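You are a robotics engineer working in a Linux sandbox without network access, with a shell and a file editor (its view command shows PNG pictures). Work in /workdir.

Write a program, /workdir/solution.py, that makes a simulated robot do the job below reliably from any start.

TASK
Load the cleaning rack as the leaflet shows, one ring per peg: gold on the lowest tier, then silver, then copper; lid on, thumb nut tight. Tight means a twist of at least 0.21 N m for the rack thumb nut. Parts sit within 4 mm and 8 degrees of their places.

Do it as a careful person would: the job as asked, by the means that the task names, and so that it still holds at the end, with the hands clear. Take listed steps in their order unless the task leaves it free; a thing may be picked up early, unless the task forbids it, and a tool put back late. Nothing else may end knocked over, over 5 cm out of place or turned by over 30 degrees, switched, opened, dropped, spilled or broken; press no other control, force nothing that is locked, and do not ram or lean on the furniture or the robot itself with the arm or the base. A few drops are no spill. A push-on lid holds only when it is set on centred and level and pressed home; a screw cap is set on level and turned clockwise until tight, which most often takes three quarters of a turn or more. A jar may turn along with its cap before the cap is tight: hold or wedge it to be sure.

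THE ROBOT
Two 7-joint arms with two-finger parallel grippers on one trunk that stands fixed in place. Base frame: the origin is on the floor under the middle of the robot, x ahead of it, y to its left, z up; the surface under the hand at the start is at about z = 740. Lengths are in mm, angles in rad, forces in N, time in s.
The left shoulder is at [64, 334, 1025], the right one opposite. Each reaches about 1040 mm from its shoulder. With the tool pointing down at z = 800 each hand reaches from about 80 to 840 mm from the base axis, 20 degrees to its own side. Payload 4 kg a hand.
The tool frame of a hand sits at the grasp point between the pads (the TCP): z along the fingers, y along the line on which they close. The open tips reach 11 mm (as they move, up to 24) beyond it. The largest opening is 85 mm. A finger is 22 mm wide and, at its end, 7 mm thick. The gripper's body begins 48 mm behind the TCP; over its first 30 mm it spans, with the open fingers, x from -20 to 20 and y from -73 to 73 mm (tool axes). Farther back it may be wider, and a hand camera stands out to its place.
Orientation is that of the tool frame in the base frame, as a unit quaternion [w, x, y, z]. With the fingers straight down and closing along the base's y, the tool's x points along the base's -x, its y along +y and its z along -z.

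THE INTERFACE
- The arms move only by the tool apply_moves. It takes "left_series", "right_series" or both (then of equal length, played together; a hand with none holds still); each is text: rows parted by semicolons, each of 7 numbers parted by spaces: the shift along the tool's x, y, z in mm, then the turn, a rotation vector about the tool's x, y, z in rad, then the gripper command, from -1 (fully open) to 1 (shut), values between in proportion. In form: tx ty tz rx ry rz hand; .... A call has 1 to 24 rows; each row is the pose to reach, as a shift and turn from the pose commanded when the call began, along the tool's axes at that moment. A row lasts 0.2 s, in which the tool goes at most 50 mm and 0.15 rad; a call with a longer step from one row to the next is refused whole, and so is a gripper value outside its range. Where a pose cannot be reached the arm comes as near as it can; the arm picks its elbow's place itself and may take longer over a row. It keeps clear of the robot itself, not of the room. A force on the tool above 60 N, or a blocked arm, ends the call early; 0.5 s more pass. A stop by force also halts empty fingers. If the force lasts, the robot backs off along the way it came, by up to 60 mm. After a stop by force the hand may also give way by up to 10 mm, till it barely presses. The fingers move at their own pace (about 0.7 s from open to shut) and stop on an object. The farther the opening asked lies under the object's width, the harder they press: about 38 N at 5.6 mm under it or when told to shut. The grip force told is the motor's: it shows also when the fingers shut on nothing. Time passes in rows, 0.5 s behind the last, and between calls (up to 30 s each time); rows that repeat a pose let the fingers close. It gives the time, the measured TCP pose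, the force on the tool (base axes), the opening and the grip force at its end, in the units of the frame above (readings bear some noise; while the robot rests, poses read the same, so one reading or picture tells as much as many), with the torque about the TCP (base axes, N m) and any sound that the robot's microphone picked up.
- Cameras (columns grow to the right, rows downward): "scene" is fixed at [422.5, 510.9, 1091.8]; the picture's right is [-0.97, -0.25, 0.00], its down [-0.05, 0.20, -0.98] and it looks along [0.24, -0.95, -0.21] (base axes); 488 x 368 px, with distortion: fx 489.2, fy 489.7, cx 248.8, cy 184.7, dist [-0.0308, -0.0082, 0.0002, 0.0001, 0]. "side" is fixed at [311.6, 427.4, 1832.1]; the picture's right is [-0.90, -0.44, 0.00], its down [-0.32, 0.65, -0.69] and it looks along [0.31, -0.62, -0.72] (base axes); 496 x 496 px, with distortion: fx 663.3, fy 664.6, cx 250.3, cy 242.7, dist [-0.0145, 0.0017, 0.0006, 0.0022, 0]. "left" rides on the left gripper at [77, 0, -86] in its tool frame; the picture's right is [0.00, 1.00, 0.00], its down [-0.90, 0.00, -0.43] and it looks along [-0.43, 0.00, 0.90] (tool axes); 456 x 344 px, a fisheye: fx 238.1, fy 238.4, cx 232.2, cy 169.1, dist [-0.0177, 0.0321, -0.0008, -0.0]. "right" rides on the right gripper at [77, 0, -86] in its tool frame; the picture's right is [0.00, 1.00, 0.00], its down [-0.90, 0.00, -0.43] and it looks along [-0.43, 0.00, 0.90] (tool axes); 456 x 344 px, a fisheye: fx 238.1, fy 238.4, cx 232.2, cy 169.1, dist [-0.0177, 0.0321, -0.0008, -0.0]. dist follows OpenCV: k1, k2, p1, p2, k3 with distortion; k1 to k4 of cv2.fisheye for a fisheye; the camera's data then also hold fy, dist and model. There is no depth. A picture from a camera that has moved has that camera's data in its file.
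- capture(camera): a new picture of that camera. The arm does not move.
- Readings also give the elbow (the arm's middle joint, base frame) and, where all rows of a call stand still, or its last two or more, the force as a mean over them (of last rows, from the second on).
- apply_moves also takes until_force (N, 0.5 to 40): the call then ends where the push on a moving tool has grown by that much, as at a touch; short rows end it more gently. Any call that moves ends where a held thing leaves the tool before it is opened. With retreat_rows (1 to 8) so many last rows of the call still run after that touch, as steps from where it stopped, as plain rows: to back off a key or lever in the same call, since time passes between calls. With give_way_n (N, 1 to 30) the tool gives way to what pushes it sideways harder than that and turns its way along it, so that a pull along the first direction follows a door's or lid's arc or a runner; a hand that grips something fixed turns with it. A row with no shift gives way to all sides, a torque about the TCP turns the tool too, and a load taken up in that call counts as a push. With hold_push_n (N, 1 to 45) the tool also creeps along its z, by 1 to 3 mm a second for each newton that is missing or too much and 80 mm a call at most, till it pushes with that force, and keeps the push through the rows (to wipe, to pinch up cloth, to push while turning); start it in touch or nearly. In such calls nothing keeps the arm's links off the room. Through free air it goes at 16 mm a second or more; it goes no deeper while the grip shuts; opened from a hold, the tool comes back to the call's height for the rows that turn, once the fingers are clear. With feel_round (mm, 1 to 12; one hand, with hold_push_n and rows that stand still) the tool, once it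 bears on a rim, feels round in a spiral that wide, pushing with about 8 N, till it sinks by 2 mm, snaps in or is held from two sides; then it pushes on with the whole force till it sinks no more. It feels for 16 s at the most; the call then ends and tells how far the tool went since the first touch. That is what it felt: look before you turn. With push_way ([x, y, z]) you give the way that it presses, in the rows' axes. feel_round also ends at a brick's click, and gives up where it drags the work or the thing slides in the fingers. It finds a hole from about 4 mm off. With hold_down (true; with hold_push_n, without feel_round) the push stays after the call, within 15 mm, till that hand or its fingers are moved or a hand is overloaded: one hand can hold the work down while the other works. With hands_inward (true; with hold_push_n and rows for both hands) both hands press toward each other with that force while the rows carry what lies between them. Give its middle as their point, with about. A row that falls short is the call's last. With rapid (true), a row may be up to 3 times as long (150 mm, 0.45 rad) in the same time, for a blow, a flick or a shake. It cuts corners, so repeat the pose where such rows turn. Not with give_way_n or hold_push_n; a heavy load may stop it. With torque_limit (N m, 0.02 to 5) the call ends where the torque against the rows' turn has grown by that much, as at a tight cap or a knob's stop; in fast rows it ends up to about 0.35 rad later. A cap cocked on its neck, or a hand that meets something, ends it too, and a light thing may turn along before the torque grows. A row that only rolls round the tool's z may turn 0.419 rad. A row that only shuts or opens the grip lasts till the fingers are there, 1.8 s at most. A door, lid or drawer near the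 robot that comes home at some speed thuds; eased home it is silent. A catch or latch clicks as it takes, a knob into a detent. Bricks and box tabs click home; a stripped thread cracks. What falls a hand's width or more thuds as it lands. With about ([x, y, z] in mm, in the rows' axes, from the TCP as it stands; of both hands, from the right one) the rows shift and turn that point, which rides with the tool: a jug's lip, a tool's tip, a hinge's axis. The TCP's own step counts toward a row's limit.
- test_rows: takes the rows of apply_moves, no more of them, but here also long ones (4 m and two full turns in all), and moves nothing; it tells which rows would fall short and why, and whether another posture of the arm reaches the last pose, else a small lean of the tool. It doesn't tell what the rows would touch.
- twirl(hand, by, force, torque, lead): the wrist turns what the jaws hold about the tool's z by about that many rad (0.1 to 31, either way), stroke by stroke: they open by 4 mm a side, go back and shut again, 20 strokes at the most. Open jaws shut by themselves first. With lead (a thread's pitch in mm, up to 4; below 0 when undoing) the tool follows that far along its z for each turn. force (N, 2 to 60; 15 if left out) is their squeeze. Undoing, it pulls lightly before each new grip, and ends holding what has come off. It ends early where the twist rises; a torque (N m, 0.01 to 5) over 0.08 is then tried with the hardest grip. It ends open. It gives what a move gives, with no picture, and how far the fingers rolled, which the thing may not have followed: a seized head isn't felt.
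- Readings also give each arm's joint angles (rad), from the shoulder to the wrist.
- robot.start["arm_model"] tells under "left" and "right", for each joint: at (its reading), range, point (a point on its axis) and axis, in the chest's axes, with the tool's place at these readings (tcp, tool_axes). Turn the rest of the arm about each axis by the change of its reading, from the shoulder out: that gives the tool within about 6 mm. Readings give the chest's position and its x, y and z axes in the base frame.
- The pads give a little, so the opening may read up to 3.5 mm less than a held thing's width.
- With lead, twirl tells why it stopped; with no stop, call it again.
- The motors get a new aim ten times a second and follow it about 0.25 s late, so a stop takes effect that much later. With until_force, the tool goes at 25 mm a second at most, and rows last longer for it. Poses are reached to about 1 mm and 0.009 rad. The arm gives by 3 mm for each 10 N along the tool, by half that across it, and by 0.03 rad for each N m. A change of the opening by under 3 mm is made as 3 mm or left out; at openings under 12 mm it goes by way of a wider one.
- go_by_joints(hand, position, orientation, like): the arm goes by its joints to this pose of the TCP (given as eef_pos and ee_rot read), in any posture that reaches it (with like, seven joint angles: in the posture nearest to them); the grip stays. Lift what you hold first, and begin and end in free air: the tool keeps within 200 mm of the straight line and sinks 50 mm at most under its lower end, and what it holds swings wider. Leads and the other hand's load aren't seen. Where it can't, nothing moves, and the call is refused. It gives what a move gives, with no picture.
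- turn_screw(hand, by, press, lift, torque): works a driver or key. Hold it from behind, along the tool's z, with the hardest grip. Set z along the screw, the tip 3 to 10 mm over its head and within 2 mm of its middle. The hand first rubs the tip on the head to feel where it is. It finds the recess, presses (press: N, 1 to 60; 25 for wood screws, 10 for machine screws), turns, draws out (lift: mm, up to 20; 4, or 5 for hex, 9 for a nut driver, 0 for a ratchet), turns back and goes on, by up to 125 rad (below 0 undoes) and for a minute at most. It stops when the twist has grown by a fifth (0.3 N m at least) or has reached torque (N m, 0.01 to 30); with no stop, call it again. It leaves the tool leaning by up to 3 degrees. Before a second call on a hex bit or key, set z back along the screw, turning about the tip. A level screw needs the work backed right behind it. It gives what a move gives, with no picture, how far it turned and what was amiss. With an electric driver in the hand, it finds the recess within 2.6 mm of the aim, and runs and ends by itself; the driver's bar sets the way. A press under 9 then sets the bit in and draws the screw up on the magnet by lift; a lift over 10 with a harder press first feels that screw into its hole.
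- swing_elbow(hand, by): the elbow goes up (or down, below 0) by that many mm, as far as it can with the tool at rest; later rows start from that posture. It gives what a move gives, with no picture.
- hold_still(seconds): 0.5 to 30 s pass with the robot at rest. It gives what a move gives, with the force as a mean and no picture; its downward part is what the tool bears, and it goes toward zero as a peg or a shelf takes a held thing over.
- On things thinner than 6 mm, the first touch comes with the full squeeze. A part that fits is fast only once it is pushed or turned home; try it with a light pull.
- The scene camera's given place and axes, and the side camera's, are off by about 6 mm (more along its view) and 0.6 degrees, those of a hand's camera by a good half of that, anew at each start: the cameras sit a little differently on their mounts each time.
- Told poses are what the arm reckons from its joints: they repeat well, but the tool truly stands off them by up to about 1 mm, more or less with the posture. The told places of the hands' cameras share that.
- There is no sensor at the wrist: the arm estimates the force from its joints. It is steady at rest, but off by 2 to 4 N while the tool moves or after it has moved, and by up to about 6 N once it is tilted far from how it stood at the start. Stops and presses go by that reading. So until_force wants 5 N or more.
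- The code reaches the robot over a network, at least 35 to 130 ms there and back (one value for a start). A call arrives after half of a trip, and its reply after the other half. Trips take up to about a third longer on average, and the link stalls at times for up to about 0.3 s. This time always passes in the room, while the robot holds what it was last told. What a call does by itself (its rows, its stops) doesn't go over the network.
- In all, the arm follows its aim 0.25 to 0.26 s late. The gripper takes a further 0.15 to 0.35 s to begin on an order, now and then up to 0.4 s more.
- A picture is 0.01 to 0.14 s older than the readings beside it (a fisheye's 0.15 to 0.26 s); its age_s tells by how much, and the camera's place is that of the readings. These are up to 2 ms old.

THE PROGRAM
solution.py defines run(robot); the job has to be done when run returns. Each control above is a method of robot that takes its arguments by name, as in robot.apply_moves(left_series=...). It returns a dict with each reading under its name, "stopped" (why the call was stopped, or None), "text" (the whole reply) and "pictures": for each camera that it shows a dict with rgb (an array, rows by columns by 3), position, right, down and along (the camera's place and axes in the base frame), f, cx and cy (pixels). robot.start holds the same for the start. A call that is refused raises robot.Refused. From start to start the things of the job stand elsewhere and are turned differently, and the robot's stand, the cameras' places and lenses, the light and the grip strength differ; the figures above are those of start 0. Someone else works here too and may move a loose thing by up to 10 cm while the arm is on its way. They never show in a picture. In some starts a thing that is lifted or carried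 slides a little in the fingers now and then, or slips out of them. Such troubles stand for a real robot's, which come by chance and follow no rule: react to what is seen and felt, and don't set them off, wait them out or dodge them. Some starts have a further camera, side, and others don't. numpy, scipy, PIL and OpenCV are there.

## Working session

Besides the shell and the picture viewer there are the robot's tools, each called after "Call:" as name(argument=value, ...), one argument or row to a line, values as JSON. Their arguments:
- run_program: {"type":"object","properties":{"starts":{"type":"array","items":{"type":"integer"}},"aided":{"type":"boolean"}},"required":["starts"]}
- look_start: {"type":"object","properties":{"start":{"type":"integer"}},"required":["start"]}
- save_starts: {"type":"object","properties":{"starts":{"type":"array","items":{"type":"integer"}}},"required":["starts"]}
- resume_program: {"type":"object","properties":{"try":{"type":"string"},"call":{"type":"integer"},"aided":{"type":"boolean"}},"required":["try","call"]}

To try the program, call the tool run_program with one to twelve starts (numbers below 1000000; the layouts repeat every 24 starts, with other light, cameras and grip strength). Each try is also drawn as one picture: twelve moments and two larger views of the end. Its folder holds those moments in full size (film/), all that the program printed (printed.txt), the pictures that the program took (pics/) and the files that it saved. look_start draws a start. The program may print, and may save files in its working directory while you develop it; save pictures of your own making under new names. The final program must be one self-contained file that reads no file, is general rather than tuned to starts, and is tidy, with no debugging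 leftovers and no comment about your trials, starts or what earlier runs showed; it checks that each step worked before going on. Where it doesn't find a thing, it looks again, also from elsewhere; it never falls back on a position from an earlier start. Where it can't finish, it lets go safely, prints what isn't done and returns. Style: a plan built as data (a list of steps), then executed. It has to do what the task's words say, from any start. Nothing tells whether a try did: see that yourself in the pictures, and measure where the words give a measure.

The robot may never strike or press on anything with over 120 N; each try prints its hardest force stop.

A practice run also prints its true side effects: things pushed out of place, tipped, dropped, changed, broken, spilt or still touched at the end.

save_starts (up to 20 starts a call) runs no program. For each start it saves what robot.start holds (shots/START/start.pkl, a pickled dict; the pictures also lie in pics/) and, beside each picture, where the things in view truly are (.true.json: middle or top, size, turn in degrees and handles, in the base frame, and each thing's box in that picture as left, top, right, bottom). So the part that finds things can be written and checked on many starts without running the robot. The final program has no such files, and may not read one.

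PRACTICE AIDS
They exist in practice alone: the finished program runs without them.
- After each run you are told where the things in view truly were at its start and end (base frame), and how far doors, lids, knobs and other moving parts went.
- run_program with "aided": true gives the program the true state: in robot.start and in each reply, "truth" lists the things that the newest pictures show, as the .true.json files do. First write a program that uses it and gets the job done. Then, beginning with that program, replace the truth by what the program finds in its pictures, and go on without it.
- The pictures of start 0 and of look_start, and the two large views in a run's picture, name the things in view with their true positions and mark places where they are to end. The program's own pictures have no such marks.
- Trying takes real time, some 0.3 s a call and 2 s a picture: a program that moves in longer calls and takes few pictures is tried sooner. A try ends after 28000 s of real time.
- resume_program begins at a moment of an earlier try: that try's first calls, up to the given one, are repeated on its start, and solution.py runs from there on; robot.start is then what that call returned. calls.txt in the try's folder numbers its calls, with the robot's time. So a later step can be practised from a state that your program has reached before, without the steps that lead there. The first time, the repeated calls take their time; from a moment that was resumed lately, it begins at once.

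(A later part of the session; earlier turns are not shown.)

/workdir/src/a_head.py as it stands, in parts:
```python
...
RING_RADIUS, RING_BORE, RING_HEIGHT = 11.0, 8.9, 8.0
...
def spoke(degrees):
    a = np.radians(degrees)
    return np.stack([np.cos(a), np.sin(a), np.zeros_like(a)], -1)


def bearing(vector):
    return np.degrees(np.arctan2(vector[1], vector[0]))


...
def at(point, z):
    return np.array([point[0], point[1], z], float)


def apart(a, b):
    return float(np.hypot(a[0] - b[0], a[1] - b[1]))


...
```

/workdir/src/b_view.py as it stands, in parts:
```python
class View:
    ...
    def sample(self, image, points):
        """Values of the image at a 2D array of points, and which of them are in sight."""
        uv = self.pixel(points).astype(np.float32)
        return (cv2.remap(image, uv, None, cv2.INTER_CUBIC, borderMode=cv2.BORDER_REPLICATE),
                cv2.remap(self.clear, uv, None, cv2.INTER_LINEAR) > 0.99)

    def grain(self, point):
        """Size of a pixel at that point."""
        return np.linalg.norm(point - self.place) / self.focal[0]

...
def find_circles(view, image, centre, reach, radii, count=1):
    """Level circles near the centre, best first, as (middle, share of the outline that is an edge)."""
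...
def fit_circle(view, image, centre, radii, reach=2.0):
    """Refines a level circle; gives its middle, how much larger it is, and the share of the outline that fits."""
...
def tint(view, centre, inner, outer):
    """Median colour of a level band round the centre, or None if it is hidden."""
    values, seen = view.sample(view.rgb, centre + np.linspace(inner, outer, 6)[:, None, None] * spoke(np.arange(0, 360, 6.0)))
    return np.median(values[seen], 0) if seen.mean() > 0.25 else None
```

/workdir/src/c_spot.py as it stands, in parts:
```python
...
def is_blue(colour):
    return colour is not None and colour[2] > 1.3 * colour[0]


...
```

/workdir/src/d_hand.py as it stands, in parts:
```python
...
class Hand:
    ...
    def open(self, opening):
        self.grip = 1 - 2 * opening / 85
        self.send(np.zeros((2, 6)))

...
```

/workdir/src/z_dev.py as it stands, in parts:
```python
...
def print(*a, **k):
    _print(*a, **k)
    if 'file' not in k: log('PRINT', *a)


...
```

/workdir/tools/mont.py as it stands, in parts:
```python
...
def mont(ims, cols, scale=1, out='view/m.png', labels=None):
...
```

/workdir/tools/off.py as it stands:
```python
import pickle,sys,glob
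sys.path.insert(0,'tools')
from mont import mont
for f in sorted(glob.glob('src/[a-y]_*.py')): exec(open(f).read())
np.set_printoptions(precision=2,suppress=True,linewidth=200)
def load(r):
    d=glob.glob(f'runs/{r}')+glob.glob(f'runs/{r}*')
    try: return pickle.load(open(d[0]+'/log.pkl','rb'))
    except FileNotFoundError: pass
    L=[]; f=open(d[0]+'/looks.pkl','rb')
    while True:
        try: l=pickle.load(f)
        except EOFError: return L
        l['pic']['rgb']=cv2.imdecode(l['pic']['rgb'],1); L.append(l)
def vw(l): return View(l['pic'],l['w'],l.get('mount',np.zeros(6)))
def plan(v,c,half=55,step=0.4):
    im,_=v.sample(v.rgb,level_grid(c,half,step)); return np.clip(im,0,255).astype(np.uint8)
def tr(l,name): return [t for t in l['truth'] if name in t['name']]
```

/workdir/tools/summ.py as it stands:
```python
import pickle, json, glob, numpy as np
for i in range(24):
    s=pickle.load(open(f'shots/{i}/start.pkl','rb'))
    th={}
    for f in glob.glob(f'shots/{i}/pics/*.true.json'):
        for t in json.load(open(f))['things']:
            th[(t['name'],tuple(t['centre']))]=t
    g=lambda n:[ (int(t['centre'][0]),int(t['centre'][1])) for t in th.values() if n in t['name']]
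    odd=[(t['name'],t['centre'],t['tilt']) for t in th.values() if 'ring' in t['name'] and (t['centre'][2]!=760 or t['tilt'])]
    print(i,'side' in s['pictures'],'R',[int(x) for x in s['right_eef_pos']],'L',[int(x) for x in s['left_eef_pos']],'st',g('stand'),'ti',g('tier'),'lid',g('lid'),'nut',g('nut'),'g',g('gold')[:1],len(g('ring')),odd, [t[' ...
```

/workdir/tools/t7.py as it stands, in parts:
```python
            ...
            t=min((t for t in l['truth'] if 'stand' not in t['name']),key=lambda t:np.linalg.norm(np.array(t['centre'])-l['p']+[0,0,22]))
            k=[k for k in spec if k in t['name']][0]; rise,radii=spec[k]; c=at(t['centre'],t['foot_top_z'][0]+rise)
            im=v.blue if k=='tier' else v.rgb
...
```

```bash
cd /workdir && cat tools/mont.py; cat tools/t1.py; python3 tools/summ.py | cut -c1-330; cat > tools/t9.py <<'E'
exec(open('tools/off.py').read())
ims=[];lab=[]
for r in sys.argv[1:]:
    L=load(r); n=0
    for i,l in enumerate(L):
        if l['tag']=='survey' and i<24:
            v=vw(l); T=tr(l,'plain')
            if len(T)>=7:
                c=np.mean([t['centre'] for t in T],0); c[2]=763.5
                if apart(c,v.place)<170 and n<3:
                    ims.append(plan(v,c,85,0.55)); lab.append('%s %d d%.0f'%(r[-6:],i,apart(c,v.place))); n+=1
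mont(ims,3,1,'view/m.png',lab)
E
python3 tools/t9.py 020_start0 020_start3
```

```text
import sys, cv2, numpy as np
def mont(ims, cols, scale=1, out='view/m.png', labels=None):
    ims=[cv2.resize(i,None,fx=scale,fy=scale,interpolation=cv2.INTER_CUBIC) if scale!=1 else i.copy() for i in ims]
    h=max(i.shape[0] for i in ims); w=max(i.shape[1] for i in ims)
    rows=(len(ims)+cols-1)//cols
    W=np.zeros((rows*h,cols*w,3),np.uint8)
    for k,i in enumerate(ims):
        if i.ndim==2: i=np.dstack([i]*3)
        i=np.ascontiguousarray(i)
        if labels: cv2.putText(i,str(labels[k]),(3,14),0,0.5,(255,255,0),1)
        W[(k//cols)*h:(k//cols)*h+i.shape[0],(k%cols)*w:(k%cols)*w+i.shape[1]]=i
    cv2.imwrite(out,W[:,:,::-1])
exec(open('tools/off.py').read())
import time,collections
fn={'tier':(spot_tiers,740),'stand':(spot_stands,740),'lid':(spot_lids,740),'nut':(spot_nuts,740),'ring':(spot_rings,756)}
kinds=sys.argv[1].split(',')
for r in ['007_start4','008_start5','008_start7','008_start13','008_start15']:
    L=load(r)
    for kind in kinds:
        f,z=fn[kind]; tp=[];fp=[];miss=[];err=[];t0=time.time()
        for i,l in enumerate(L):
            if not 1000<l['pic']['position'][2]<1050: continue
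            v=vw(l); c=at(v.place+70*spoke(bearing(l['R'][:,0])),z)
            T=[t for t in tr(l,kind) if apart(t['centre'],c)<195]
            F=[p for p in f(v,c,210) if p.place[0]<885]
            for p in F:
                t=min(tr(l,kind),key=lambda t:apart(t['centre'],p.place),default=None)
                if t and apart(t['centre'],p.place)<12:
                    tp.append(p.score); err.append(apart(t['centre'],p.place))
                    if kind=='ring' and p.metal not in t['name']: print('  wrong',i,p.metal,t['name'],p.score)
                    if kind in('tier','lid'):
                        e=wrap(p.turn-t['yaw']-30,120 if kind=='tier' else 60)
                        if abs(e)>4: print('  yaw',kind,i,round(e),round(p.score,2))
                else: fp.append((round(p.score,2),i,p.place[:2].round().tolist()))
            for t in T:
                if not any(apart(t['centre'],p.place)<12 for p in F):
                    ok=v.sample(v.grey,np.array(t['centre'])[None,None]+(30 if kind in('tier','lid','stand') else 14)*spoke(np.arange(0,360,20.))[None])[1].mean()
                    if ok>0.9: miss.append((i,int(apart(t['centre'],v.place))))
        print(r,kind,'tp',len(tp),np.percentile(tp,[0,25,50,100]) if tp else '','err',np.percentile(err,[50,100]) if tp else '','miss',miss[:10],'fp',sorted(fp)[::-1][:4],'%.1fs'%(time.time()-t0))
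0 True R [483, -483, 1054] L [376, 14, 991] st [(784, -378)] ti [(579, -580), (705, -545), (820, -545)] lid [(635, -383)] nut [(568, -275)] g [(640, -178)] 9 [] [740.0]
1 True R [407, -411, 1088] L [376, 4, 1022] st [(732, -424)] ti [(565, -580), (705, -595), (820, -595)] lid [(569, -430)] nut [(832, -380)] g [(640, -228)] 9 [] [740.0]
2 True R [480, -401, 998] L [375, -23, 1053] st [(742, -329)] ti [(555, -467), (689, -506), (820, -495)] lid [(568, -323)] nut [(556, -207)] g [(640, -128)] 9 [] [740.0]
3 True R [542, -521, 990] L [375, 25, 1026] st [(714, -352)] ti [(567, -548), (705, -495), (820, -495)] lid [(585, -341)] nut [(575, -237)] g [(640, -128)] 9 [] [740.0]
4 True R [413, -457, 1091] L [375, -11, 1006] st [(782, -315)] ti [(539, -540), (687, -446), (820, -495)] lid [(538, -312)] nut [(551, -196)] g [(640, -128)] 9 [('plain gold ring', [730.0, -176.0, 756.0], 23)] [740.0]
5 True R [400, -538, 1091] L [454, -71, 1046] st [(690, -449)] ti [(567, -646), (808, -469), (762, -648)] lid [(571, -448)] nut [(566, -236)] g [(640, -228)] 9 [] [740.0]
6 True R [508, -488, 1027] L [375, 20, 1026] st [(725, -393)] ti [(528, -530), (671, -532), (815, -589)] lid [(583, -386)] nut [(829, -292)] g [(640, -178)] 9 [] [740.0]
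7 True R [522, -515, 1032] L [541, -45, 1089] st [(676, -356)] ti [(556, -538), (692, -487), (820, -495)] lid [(539, -341)] nut [(841, -263)] g [(640, -128)] 9 [] [740.0]
8 True R [510, -479, 1017] L [542, 24, 1067] st [(707, -356)] ti [(567, -422), (705, -495), (820, -495)] lid [(542, -263)] nut [(819, -264)] g [(640, -128)] 9 [] [740.0]
9 True R [484, -576, 1011] L [375, -4, 982] st [(757, -442)] ti [(561, -591), (691, -603), (820, -595)] lid [(564, -417)] nut [(550, -308)] g [(640, -228)] 9 [] [740.0]
10 True R [467, -590, 1014] L [375, -14, 1025] st [(722, -375)] ti [(560, -605), (705, -545), (820, -545)] lid [(587, -404)] nut [(547, -273)] g [(640, -178)] 9 [] [740.0]
11 True R [544, -545, 993] L [374, -38, 1040] st [(705, -390)] ti [(545, -495), (691, -529), (820, -545)] lid [(553, -334)] nut [(831, -375)] g [(640, -178)] 9 [] [740.0]
12 True R [470, -609, 1026] L [375, -27, 1090] st [(751, -370)] ti [(573, -506), (697, -534), (820, -545)] lid [(569, -369)] nut [(550, -253)] g [(640, -178)] 9 [] [740.0]
13 True R [403, -503, 1091] L [373, -51, 997] st [(685, -403)] ti [(571, -584), (705, -545), (829, -559)] lid [(544, -221)] nut [(808, -421)] g [(640, -178)] 9 [] [740.0]
14 True R [459, -427, 1047] L [540, 55, 1088] st [(765, -343)] ti [(564, -518), (698, -538), (820, -504)] lid [(553, -347)] nut [(541, -225)] g [(640, -128)] 9 [] [740.0]
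15 True R [551, -510, 997] L [376, 13, 1009] st [(743, -402)] ti [(558, -532), (690, -552), (820, -545)] lid [(558, -380)] nut [(528, -172)] g [(640, -178)] 9 [] [740.0]
16 True R [489, -444, 1056] L [376, -3, 1038] st [(750, -380)] ti [(570, -593), (704, -528), (820, -545)] lid [(566, -438)] nut [(542, -268)] g [(640, -178)] 9 [] [740.0]
17 True R [524, -539, 988] L [376, -11, 1047] st [(693, -359)] ti [(672, -528), (819, -354), (805, -534)] lid [(568, -351)] nut [(559, -203)] g [(640, -128)] 9 [] [740.0]
18 True R [377, -528, 1039] L [376, -12, 1033] st [(770, -440)] ti [(563, -563), (705, -595), (820, -595)] lid [(555, -417)] nut [(532, -262)] g [(640, -228)] 9 [] [740.0]
19 True R [426, -459, 1085] L [375, -6, 1052] st [(741, -376)] ti [(572, -550), (702, -529), (820, -545)] lid [(564, -411)] nut [(841, -240)] g [(640, -178)] 9 [] [740.0]
20 True R [374, -558, 1070] L [374, -43, 1076] st [(773, -447)] ti [(576, -622), (705, -595), (820, -595)] lid [(633, -448)] nut [(552, -276)] g [(640, -228)] 9 [] [740.0]
21 True R [488, -570, 992] L [376, 13, 1038] st [(763, -345)] ti [(583, -482), (705, -495), (820, -495)] lid [(532, -122)] nut [(651, -307)] g [(639, -128)] 9 [] [740.0]
22 True R [483, -576, 1056] L [375, 11, 1028] st [(771, -347)] ti [(554, -510), (682, -507), (813, -519)] lid [(585, -378)] nut [(532, -201)] g [(640, -128)] 9 [] [740.0]
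23 True R [523, -514, 1034] L [376, 0, 990] st [(775, -344)] ti [(552, -505), (699, -497), (820, -495)] lid [(653, -348)] nut [(577, -248)] g [(640, -128)] 9 [] [740.0]
```

View /workdir/view/m.png

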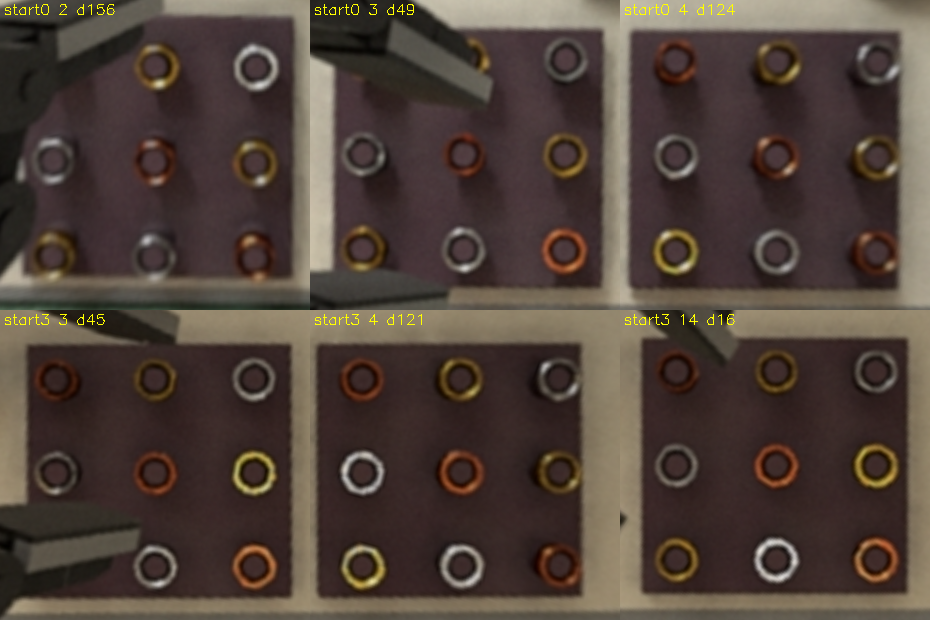

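```bash
cd /workdir && cat > tools/t10.py <<'E'
exec(open('tools/off.py').read())
def ridge(view, middle):
    w = 1.3 + 1.3*view.grain(middle)
    values, seen = view.sample(view.rgb, middle + (10 + np.array([-w, 0, w]))[:, None, None] * spoke(np.arange(0, 360, 6.0)))
    seen = seen.all(0)
    a, b = values[1]-values[0], values[1]-values[2]
    s = np.sqrt(np.maximum((a*b).sum(1), 0))
    return (s/(s+12)*seen).sum()/max(seen.sum(), 36), np.median(values[1][seen],0) if seen.any() else np.ones(3)
TP=[];FP=[];MISS=[]
for r in sys.argv[1:]:
    L=load(r)
    for i,l in enumerate(L):
        if not 1000<l['pic']['position'][2]<1100 or l.get('tag') in('inspect','carry'): continue
        v=vw(l); c=at(v.place+70*spoke(bearing(l['R'][:,0])),763.5)
        T=tr(l,'plain'); got=[]
        for g,e in find_circles(v,v.rgb,c,210,[RING_BORE,RING_RADIUS],14):
            if g[0]>885 or g[0]<495 or e<0.2: continue
            rg,col=ridge(v,g); m,gr,sh=fit_circle(v,v.rgb,g,[RING_BORE,RING_RADIUS]); rg2,col2=ridge(v,m)
            t=min(T,key=lambda t:apart(t['centre'],g),default=None)
            if t and apart(t['centre'],g)<14:
                if t['foot_top_z'][0]<757: TP.append((e,rg,rg2,sh,gr,apart(t['centre'],g),apart(t['centre'],m),['gold','silver','copper'].index(t['name'].split()[1]),*col,t['foot_top_z'][0]))
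                got.append(t['centre'])
            elif not is_blue(col): FP.append((e,rg,rg2,sh,gr,*g[:2],i,*col))
        for t in T:
            if t['centre'] not in got and apart(t['centre'],c)<195 and t['foot_top_z'][0]<757 and v.sample(v.grey,np.array(t['centre'])[None,None]+14*spoke(np.arange(0,360,20.))[None])[1].mean()>0.9: MISS.append((r,i,t['centre'],int(apart(t['centre'],v.place))))
TP=np.array(TP);FP=np.array(FP)
pickle.dump((TP,FP),open('view/t10.pkl','wb'))
print(len(TP),len(FP),len(MISS),MISS[:12])
print(np.percentile(TP[:,:7],[1,5,25,50,95],axis=0))
print(np.percentile(FP[:,:5],[50,90,99,100],axis=0))
print(FP[np.argsort(-FP[:,0]*FP[:,1])[:8]])
print('tp',np.percentile(TP[:,0]*TP[:,1],[1,5,25,50]),'fp',np.percentile(FP[:,0]*FP[:,1],[90,99,100]))
print(TP[TP[:,-1]<750])
for k in range(3):
    r,g,b=TP[TP[:,7]==k][:,8:11].T
    print(k,np.percentile((r-b)/r,[0,2,50,98,100]),np.percentile((g-b)/(r-b),[0,2,50,98,100]))
E
time python3 tools/t10.py 020_start0 020_start3 007_start4 008_start5 008_start7 008_start13 008_start15
```

```text
533 662 51 [('020_start0', 13, [640.0, -178.0, 760.0], 183), ('020_start0', 43, [771.0, -353.0, 759.0], 210), ('020_start0', 50, [817.0, -383.0, 759.0], 185), ('020_start0', 50, [771.0, -353.0, 759.0], 134), ('020_start0', 50, [767.0, -406.0, 759.0], 180), ('020_start0', 52, [771.0, -353.0, 759.0], 238), ('020_start0', 54, [771.0, -353.0, 759.0], 227), ('020_start0', 59, [817.0, -383.0, 759.0], 165), ('020_start0', 59, [767.0, -406.0, 759.0], 144), ('020_start0', 65, [818.0, -385.0, 759.0], 184), ('020_start0', 65, [774.0, -354.0, 759.0], 155), ('020_start0', 65, [768.0, -408.0, 759.0], 131)]
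[[ 0.42  0.07  0.09  0.38 -2.62  0.48  0.22]
 [ 0.49  0.19  0.21  0.5  -2.37  0.78  0.52]
 [ 0.64  0.37  0.51  0.64 -1.21  2.28  1.2 ]
 [ 0.73  0.48  0.7   0.83 -0.09  4.14  3.72]
 [ 0.87  0.94  0.95  1.    0.33  9.54  9.45]]
[[ 0.45  0.06  0.07  0.5   0.49]
 [ 0.58  0.17  0.22  0.69  2.83]
 [ 0.84  0.39  0.44  0.99  7.09]
 [ 0.91  0.6   0.53  1.   13.06]]
[[   0.73    0.52    0.51    0.99    3.08  696.55 -803.86  106.    256.17  257.42  256.78]
 [   0.61    0.6     0.17    0.49   -1.77  648.55 -189.3     4.     48.62   31.78   16.18]
 [   0.69    0.48    0.41    0.79    1.5   781.28 -373.98   70.     80.56   94.81  103.47]
 [   0.79    0.4     0.4     0.94    2.67  745.91 -852.11   15.    150.11  148.65  152.04]
 [   0.79    0.37    0.48    0.99    2.78  746.14 -850.83    7.    161.49  159.84  162.33]
 [   0.77    0.37    0.53    1.      2.82  746.73 -851.62   10.    150.73  150.16  151.23]
 [   0.89    0.3     0.2     0.73    1.58  787.04 -343.15  107.     75.75   56.17   67.72]
 [   0.89    0.29    0.15    1.      2.3   732.64 -739.35    0.    209.4   203.42  194.02]]
tp [0.04 0.09 0.24 0.35] fp [0.08 0.26 0.38]
[[  0.77   0.16   0.14   0.8   -0.61   1.24   1.09   1.   141.87 133.21 120.43 740.  ]
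 [  0.69   0.16   0.57   0.89  -2.21  10.79   9.47   1.   154.54 149.22 136.1  740.  ]
 [  0.64   0.19   0.31   0.98  -2.03  11.28  12.89   1.   188.62 179.92 161.85 740.  ]
 [  0.63   0.33   0.33   0.83  -1.33   8.27   8.59   1.   156.11 151.33 138.62 740.  ]
 [  0.62   0.26   0.44   0.96  -2.23   9.43  10.83   1.   190.07 183.08 165.18 740.  ]
 [  0.77   0.2    0.2    0.82  -1.92   7.27   7.12   1.   152.08 146.4  131.82 740.  ]
 [  0.73   0.06   0.21   0.74  -0.52   7.06   4.88   1.   154.64 148.76 133.84 740.  ]
 [  0.51   0.05   0.09   0.59   0.22  11.8   10.27   1.   159.92 151.87 131.41 740.  ]
 [  0.42   0.11   0.07   0.34  -0.18   7.23   8.22   1.   153.23 145.74 129.12 740.  ]
 [  0.63   0.04   0.06   0.78   0.26   8.57   6.92   1.   167.04 158.58 139.91 740.  ]
 [  0.78   0.15   0.13   0.72  -0.93   3.25   4.24   1.   146.36 140.06 125.82 740.  ]
 [  0.64   0.29   0.25   0.82  -1.27   7.21   8.14   1.   161.7  154.57 139.6  740.  ]
 [  0.7    0.09   0.3    0.74  -1.18   2.5    3.15   1.   136.96 130.85 116.64 740.  ]
 [  0.72   0.23   0.41   0.63  -1.45   3.54   2.7    0.    63.38  43.01  20.43 747.  ]
 [  0.81   0.5    0.48   0.86  -1.34   2.36   1.34   0.    73.62  51.72  28.42 747.  ]
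 [  0.64   0.31   0.6    0.69  -0.07   4.77   3.33   0.    51.29  33.44  19.69 747.  ]
 [  0.72   0.48   0.72   0.66  -0.29   4.42   4.76   0.    72.84  51.64  26.65 747.  ]
 [  0.82   0.25   0.73   0.8    0.21   5.1    4.94   0.    77.41  54.95  25.01 747.  ]
 [  0.79   0.2    0.73   0.86   0.34   5.63   5.3    0.    60.9   42.23  21.18 747.  ]
 [  0.76   0.88   0.89   1.    -0.26   2.8    2.53   0.   113.14  83.31  41.28 747.  ]]
0 [-1.9  -1.53  0.58  0.8   0.9 ] [-1.11  0.34  0.55  0.84  1.14]
1 [0.01 0.03 0.14 0.3  0.34] [-0.83 -0.24  0.33  0.72  0.75]
2 [0.33 0.44 0.63 0.87 0.95] [0.01 0.08 0.25 0.41 0.43]
real	0m20.091s
user	0m20.314s
sys	0m0.413s
```

```bash
cd /workdir && for r in 020_start0 020_start3; do echo $r; grep tighten runs/$r/moves.txt | sed -E 's/ +/ /g; s/\[ /[/g' | awk '{ for(i=1;i<=NF;i++){ if($i=="mz") m=$(i+1); if($i=="w") w=$(i+1); if($i=="f"){ q=$(i-1); fz=$(i+3)}; if($i=="h") z=$(i-1)}; printf "n%s z%s q%s fz%s mz%s w%d | ", $5, z, q, fz, m, w } END {print ""}' | tr -d ']' ; done
```

```text
020_start0
n2 z944.7 q20 fz1.1 mz-0.12 w43 | n3 z944.9 q8 fz1. mz-0.13 w43 | n5 z890.7 q11 fz1.3 mz-0.03 w43 | n6 z889.9 q110 fz0.6 mz-0.16 w43 | n2 z889.6 q110 fz0.8 mz-0.17 w30 | n4 z889.6 q109 fz7.7 mz-0.19 w30 | n22 z q-122 fz6.6 mz-0.12 w30 | n1 z q-131 fz7.4 mz-0.04 w30 | n2 z888.9 q-131 fz-0.1 mz-0.05 w44 | n12 z882.8 q121 fz0.9 mz-0.18 w44 | n2 z883.1 q120 fz1.7 mz-0.1 w30 | n4 z q120 fz7.2 mz-0.09 w30 | n23 z882.1 q-120 fz5.8 mz0.0 w30 | n1 z q-131 fz7.6 mz-0.15 w30 | n2 z881.9 q-131 fz0.2 mz-0.19 w45 | n12 z884.4 q120 fz-0.1 mz-0.22 w45 | n2 z q120 fz1.2 mz-0.17 w30 | n4 z884.8 q120 fz8.3 mz-0.17 w30 | n22 z884.2 q-121 fz8.3 mz0.0 w30 | n1 z884.1 q-131 fz7.8 mz-0.09 w30 | n2 z884.1 q-131 fz0.6 mz-0.1 w45 | n12 z883.7 q122 fz0.4 mz-0.11 w45 | n2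 z884.2 q122 fz0.8 mz-0.09 w30 | n4 z884.1 q122 fz8.1 mz-0.1 w30 | n23 z q-120 fz7.4 mz-0.11 w30 | n1 z q-131 fz6.6 mz-0.17 w30 | n2 z q-131 fz0.3 mz-0.2 w45 | n12 z883.9 q120 fz1.1 mz-0.1 w45 | n2 z884.3 q120 fz0.9 mz-0.11 w30 | n4 z884.2 q121 fz7.8 mz-0.1 w30 | n23 z883.5 q-121 fz8.7 mz-0.12 w30 | n1 z883.4 q-131 fz6.7 mz-0.05 w30 | n2 z883.5 q-132 fz1.7 mz-0.08 w45 | n12 z884.4 q120 fz-0.8 mz-0.13 w45 | n2 z884.9 q121 fz-0.2 mz-0.12 w30 | n4 z884.8 q120 fz8.2 mz-0.08 w30 | n23 z883.9 q-120 fz7. mz0.01 w30 | n1 z883.8 q-131 fz7.7 mz-0.05 w30 | n2 z883.8 q-131 fz1.4 mz-0.04 w45 | n12 z883.8 q119 fz-0.6 mz-0.05 w45 | n2 z884.1 q119 fz-0.5 mz-0.07 w30 | n4 z883.9 q119 fz8.7 mz-0.06 w30 | n22 z882.7 q-121 fz8.7 mz-0.04 w30 | n1 z882.6 q-131 fz6.4 mz-0.09 w30 | n2 z882.6 q-131 fz0.8 mz-0.13 w44 | n12 z885.1 q120 fz-0.8 mz-0.2 w44 | n2 z885.1 q120 fz-0.8 mz-0.17 w29 | n4 z q120 fz8.9 mz-0.16 w29 | n14 z884.6 q-30 fz7.5 mz-0.17 w29 | n1 z884.6 q-39 fz8.5 mz-0.13 w29 | n1 z884.5 q-48 fz8.4 mz-0.16 w29 | n1 z884.5 q-58 fz6.8 mz-0.14 w29 | n1 z884.5 q-67 fz8.6 mz-0.1 w29 | n1 z884.4 q-76 fz7.5 mz-0.08 w29 | n1 z884.4 q-85 fz7. mz-0.2 w29 | n1 z884.4 q-95 fz8.3 mz-0.11 w29 | n1 z884.3 q-104 fz8.1 mz-0.04 w29 | n1 z884.3 q-113 fz8.6 mz-0.03 w29 | n1 z884.3 q-122 fz7.9 mz0.05 w29 | n1 z884.2 q-132 fz7.9 mz-0.09 w29 | n2 z884.1 q-132 fz1.7 mz-0.09 w44 | n12 z884.7 q120 fz1.1 mz-0.12 w44 | n2 z885.3 q120 fz1.7 mz-0.15 w30 | n4 z885.2 q120 fz8.1 mz-0.12 w30 | n1 z885.1 q111 fz7.6 mz-0.18 w30 | n1 z q101 fz6.5 mz-0.12 w30 | n1 z q92 fz8. mz-0.04 w30 | n1 z q82 fz9.7 mz-0.13 w30 | n1 z884.9 q73 fz8.8 mz-0.08 w30 | n1 z884.9 q63 fz8. mz-0.06 w30 | n1 z884.9 q54 fz6.8 mz0.01 w30 | n1 z884.9 q45 fz7. mz0.06 w30 | n1 z884.9 q36 fz7.3 mz0.17 w30 | n1 z884.8 q26 fz9. mz0.24 w30 | n1 z884.8 q25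 fz8. mz0.2 w30 | n1 z884.8 q23 fz7.8 mz0.17 w30 | n1 z884.7 q21 fz8.4 mz0.22 w30 | n1 z884.6 q19 fz7.2 mz0.2 w30 | n1 z884.5 q17 fz7.3 mz0.27 w30 | n1 z884.4 q15 fz8.8 mz0.31 w30 | n1 z884.3 q13 fz7.8 mz0.17 w30 | n1 z q11 fz8.6 mz0.16 w30 | n1 z883.9 q9 fz7.4 mz0.22 w30 | n1 z883.8 q7 fz8.3 mz0.4 w29 | n1 z883.7 q5 fz8.2 mz0.36 w30 | n1 z883.6 q3 fz7.9 mz0.35 w30 | n1 z883.6 q1 fz8.1 mz0.38 w30 | n2 z883.6 q1 fz0.8 mz-0.03 w45 | n3 z939.3 q4 fz1. mz-0.23 w45 | n2 z945.3 q4 fz0.2 mz-0.16 w45 | 
020_start3
n2 z945.6 q-3 fz1.1 mz-0.01 w46 | n3 z944.4 q-1 fz0.3 mz0.15 w46 | n5 z q-1 fz0.8 mz0.14 w46 | n6 z890.9 q115 fz0.6 mz-0.03 w46 | n2 z890.4 q115 fz1.2 mz0.03 w30 | n4 z890.4 q115 fz7.6 mz0.01 w30 | n22 z889.6 q-114 fz8.6 mz0.05 w30 | n2 z889.5 q-130 fz6.4 mz0.01 w30 | n2 z889.4 q-130 fz-0.5 mz-0.01 w45 | n12 z884.8 q111 fz1.2 mz0.0 w44 | n2 z884.7 q111 fz1.3 mz-0.03 w30 | n4 z884.7 q111 fz7.7 mz0.02 w30 | n22 z883.8 q-115 fz9.2 mz-0.04 w30 | n2 z883.7 q-130 fz8.9 mz-0.05 w30 | n2 z883.7 q-130 fz0.9 mz-0.1 w44 | n12 z884.6 q114 fz0.1 mz-0.04 w44 | n2 z884.7 q114 fz0.6 mz0.01 w30 | n4 z884.7 q114 fz8.4 mz0.0 w30 | n22 z883.7 q-115 fz5. mz-0.11 w30 | n2 z883.5 q-130 fz9.7 mz0.01 w30 | n2 z883.5 q-130 fz0.8 mz-0.01 w44 | n12 z q114 fz0.8 mz0.03 w44 | n2 z883.2 q113 fz1.4 mz0.04 w30 | n4 z883.2 q113 fz8.4 mz0.01 w30 | n22 z882.3 q-115 fz7.7 mz0.13 w30 | n2 z882.2 q-130 fz7.6 mz0.02 w30 | n2 z882.2 q-130 fz0.1 mz-0.01 w44 | n12 z883.5 q112 fz1.5 mz0.09 w44 | n2 z884.8 q113 fz2.2 mz0.03 w30 | n4 z884.8 q113 fz7.8 mz0.03 w30 | n22 z883.9 q-115 fz6. mz0.03 w30 | n2 z883.8 q-130 fz6.4 mz-0.05 w30 | n2 z883.8 q-130 fz0.1 mz-0.05 w44 | n12 z q115 fz0.4 mz0.06 w44 | n2 z883.6 q115 fz1.6 mz0.01 w30 | n4 z883.5 q115 fz8.1 mz0.03 w30 | n22 z882.4 q-114 fz7.5 mz0.02 w30 | n2 z882.2 q-130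 fz7.7 mz0.01 w30 | n2 z882.2 q-130 fz0.4 mz-0.03 w44 | n12 z883.8 q113 fz0.1 mz0.04 w44 | n2 z883.8 q113 fz0.4 mz0.07 w30 | n4 z883.8 q113 fz8. mz0.02 w30 | n22 z882.6 q-114 fz8.2 mz0.0 w30 | n2 z882.5 q-130 fz6.9 mz0.15 w30 | n2 z882.4 q-130 fz0.7 mz0.16 w44 | n12 z884.3 q110 fz0.3 mz0.01 w44 | n2 z884.9 q110 fz0.5 mz0.0 w30 | n4 z884.9 q110 fz7.7 mz0.01 w30 | n14 z884.4 q-30 fz7.5 mz0.11 w30 | n1 z884.3 q-39 fz7.7 mz-0.07 w30 | n1 z884.3 q-48 fz8.2 mz-0.08 w30 | n1 z884.2 q-57 fz7.9 mz-0.01 w30 | n1 z884.1 q-66 fz7.9 mz0.05 w30 | n1 z884.1 q-75 fz8.8 mz0.05 w30 | n1 z q-84 fz8.6 mz0.1 w30 | n1 z883.9 q-93 fz7.9 mz-0.15 w30 | n1 z883.7 q-102 fz7.2 mz0.03 w30 | n1 z883.6 q-111 fz8. mz-0.03 w30 | n1 z883.5 q-120 fz7.6 mz0.04 w30 | n1 z883.4 q-129 fz8.5 mz0.19 w30 | n2 z883.4 q-129 fz1.3 mz0.19 w44 | n12 z884.2 q114 fz1.5 mz0.04 w44 | n2 z884.7 q114 fz3.6 mz0.05 w30 | n4 z884.6 q114 fz7.6 mz0.05 w30 | n1 z884.6 q105 fz6.5 mz0.08 w30 | n1 z884.6 q96 fz8.5 mz-0.06 w30 | n1 z884.5 q87 fz7. mz0.0 w30 | n1 z884.5 q77 fz8.8 mz-0.01 w30 | n1 z884.4 q68 fz7.7 mz0.07 w30 | n1 z884.4 q59 fz9.2 mz-0.09 w30 | n1 z884.3 q50 fz5.6 mz0.03 w30 | n1 z884.3 q41 fz8.6 mz0.13 w30 | n1 z884.2 q32 fz7.8 mz0.31 w30 | n1 z884.1 q30 fz8.2 mz0.22 w30 | n1 z883.9 q28 fz7.3 mz0.36 w30 | n1 z883.8 q26 fz7. mz0.31 w30 | n1 z883.8 q24 fz9.3 mz0.39 w30 | n2 z883.7 q24 fz0.3 mz0.06 w44 | n3 z940.5 q27 fz0.9 mz0.0 w44 | n2 z945.4 q27 fz-0.1 mz-0.02 w44 | 
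```

```bash
cd /workdir && cat > tools/t11.py <<'E'
exec(open('tools/off.py').read())
ims=[];lab=[]
for r in sys.argv[1:]:
    for i,l in enumerate(load(r)):
        if l['tag']=='carry' and abs(l['w']-22)<2:
            v=vw(l); t=min(tr(l,'plain'),key=lambda t:np.linalg.norm(np.array(t['centre'])-l['p']+[0,0,22]))
            c=at(t['centre'],l['p'][2]-27+7.5)
            g,e=find_circles(v,v.rgb,c,8,[RING_BORE,RING_RADIUS])[0]; m,gr,sh=fit_circle(v,v.rgb,g,[RING_BORE,RING_RADIUS])
            print(r,i,t['name'],t['foot_top_z'][0],round(l['p'][2]-27),'%.2f %.2f %.2f'%(e,sh,gr),(m-c)[:2],tint(v,m,9.5,10.5))
            ims.append(plan(v,c,22,0.25)); lab.append(i)
mont(ims,7,1,'view/m.png',lab)
E
python3 tools/t11.py 020_start0 020_start3
```

```text
020_start0 25 plain gold ring 781.0 780 0.89 0.85 -0.32 [ 0.4  -0.62] [106.54  87.02  53.72]
020_start0 30 plain gold ring 780.0 780 0.83 0.88 0.05 [-0.21 -1.62] [92.61 73.8  44.9 ]
020_start0 36 plain gold ring 788.0 780 0.82 0.83 0.67 [ 0.74 -0.82] [98.56 84.62 55.54]
020_start0 46 plain silver ring 820.0 812 0.79 0.70 -0.58 [1.3  0.77] [ 75.46  87.25 108.97]
020_start0 57 plain silver ring 812.0 812 0.81 0.68 -0.97 [0.96 0.01] [ 97.02 104.15 115.62]
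020_start0 62 plain silver ring 815.0 813 0.78 0.88 0.27 [-0.27 -1.06] [94.06 94.68 97.23]
020_start0 77 plain silver ring 814.0 813 0.72 0.78 0.37 [ 0.33 -0.6 ] [119.61 120.75 123.8 ]
020_start0 87 plain copper ring 843.0 842 0.90 0.74 0.70 [ 0.18 -1.55] [87.32 54.92 55.48]
020_start0 92 plain copper ring 846.0 842 0.81 0.90 0.29 [-0.63 -1.77] [66.13 34.88 36.09]
020_start0 115 plain copper ring 851.0 842 0.83 0.73 0.43 [-0.22 -0.27] [87.15 54.21 56.48]
020_start3 25 plain gold ring 781.0 780 0.91 0.65 0.67 [0.47 0.12] [94.3  73.81 41.63]
020_start3 30 plain gold ring 779.0 780 0.83 0.90 -0.13 [0.81 0.62] [97.7  73.95 38.78]
020_start3 36 plain gold ring 783.0 780 0.81 0.80 0.35 [1.21 0.01] [74.25 54.39 26.06]
020_start3 46 plain silver ring 812.0 811 0.80 0.92 0.11 [0.87 0.75] [91.29 87.79 83.45]
020_start3 51 plain silver ring 815.0 812 0.90 1.00 0.33 [0.83 0.28] [112.03 108.27 102.43]
020_start3 57 plain silver ring 811.0 812 0.79 0.90 0.09 [0.65 0.1 ] [86.28 82.52 77.19]
020_start3 67 plain copper ring 843.0 843 0.85 0.72 0.45 [1.5  0.91] [65.65 32.45 23.8 ]
020_start3 72 plain copper ring 843.0 843 0.92 0.69 0.72 [ 1.07 -0.46] [88.49 49.63 38.32]
020_start3 78 plain copper ring 842.0 842 0.84 0.61 0.34 [1.25 0.48] [62.44 34.95 29.79]
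```

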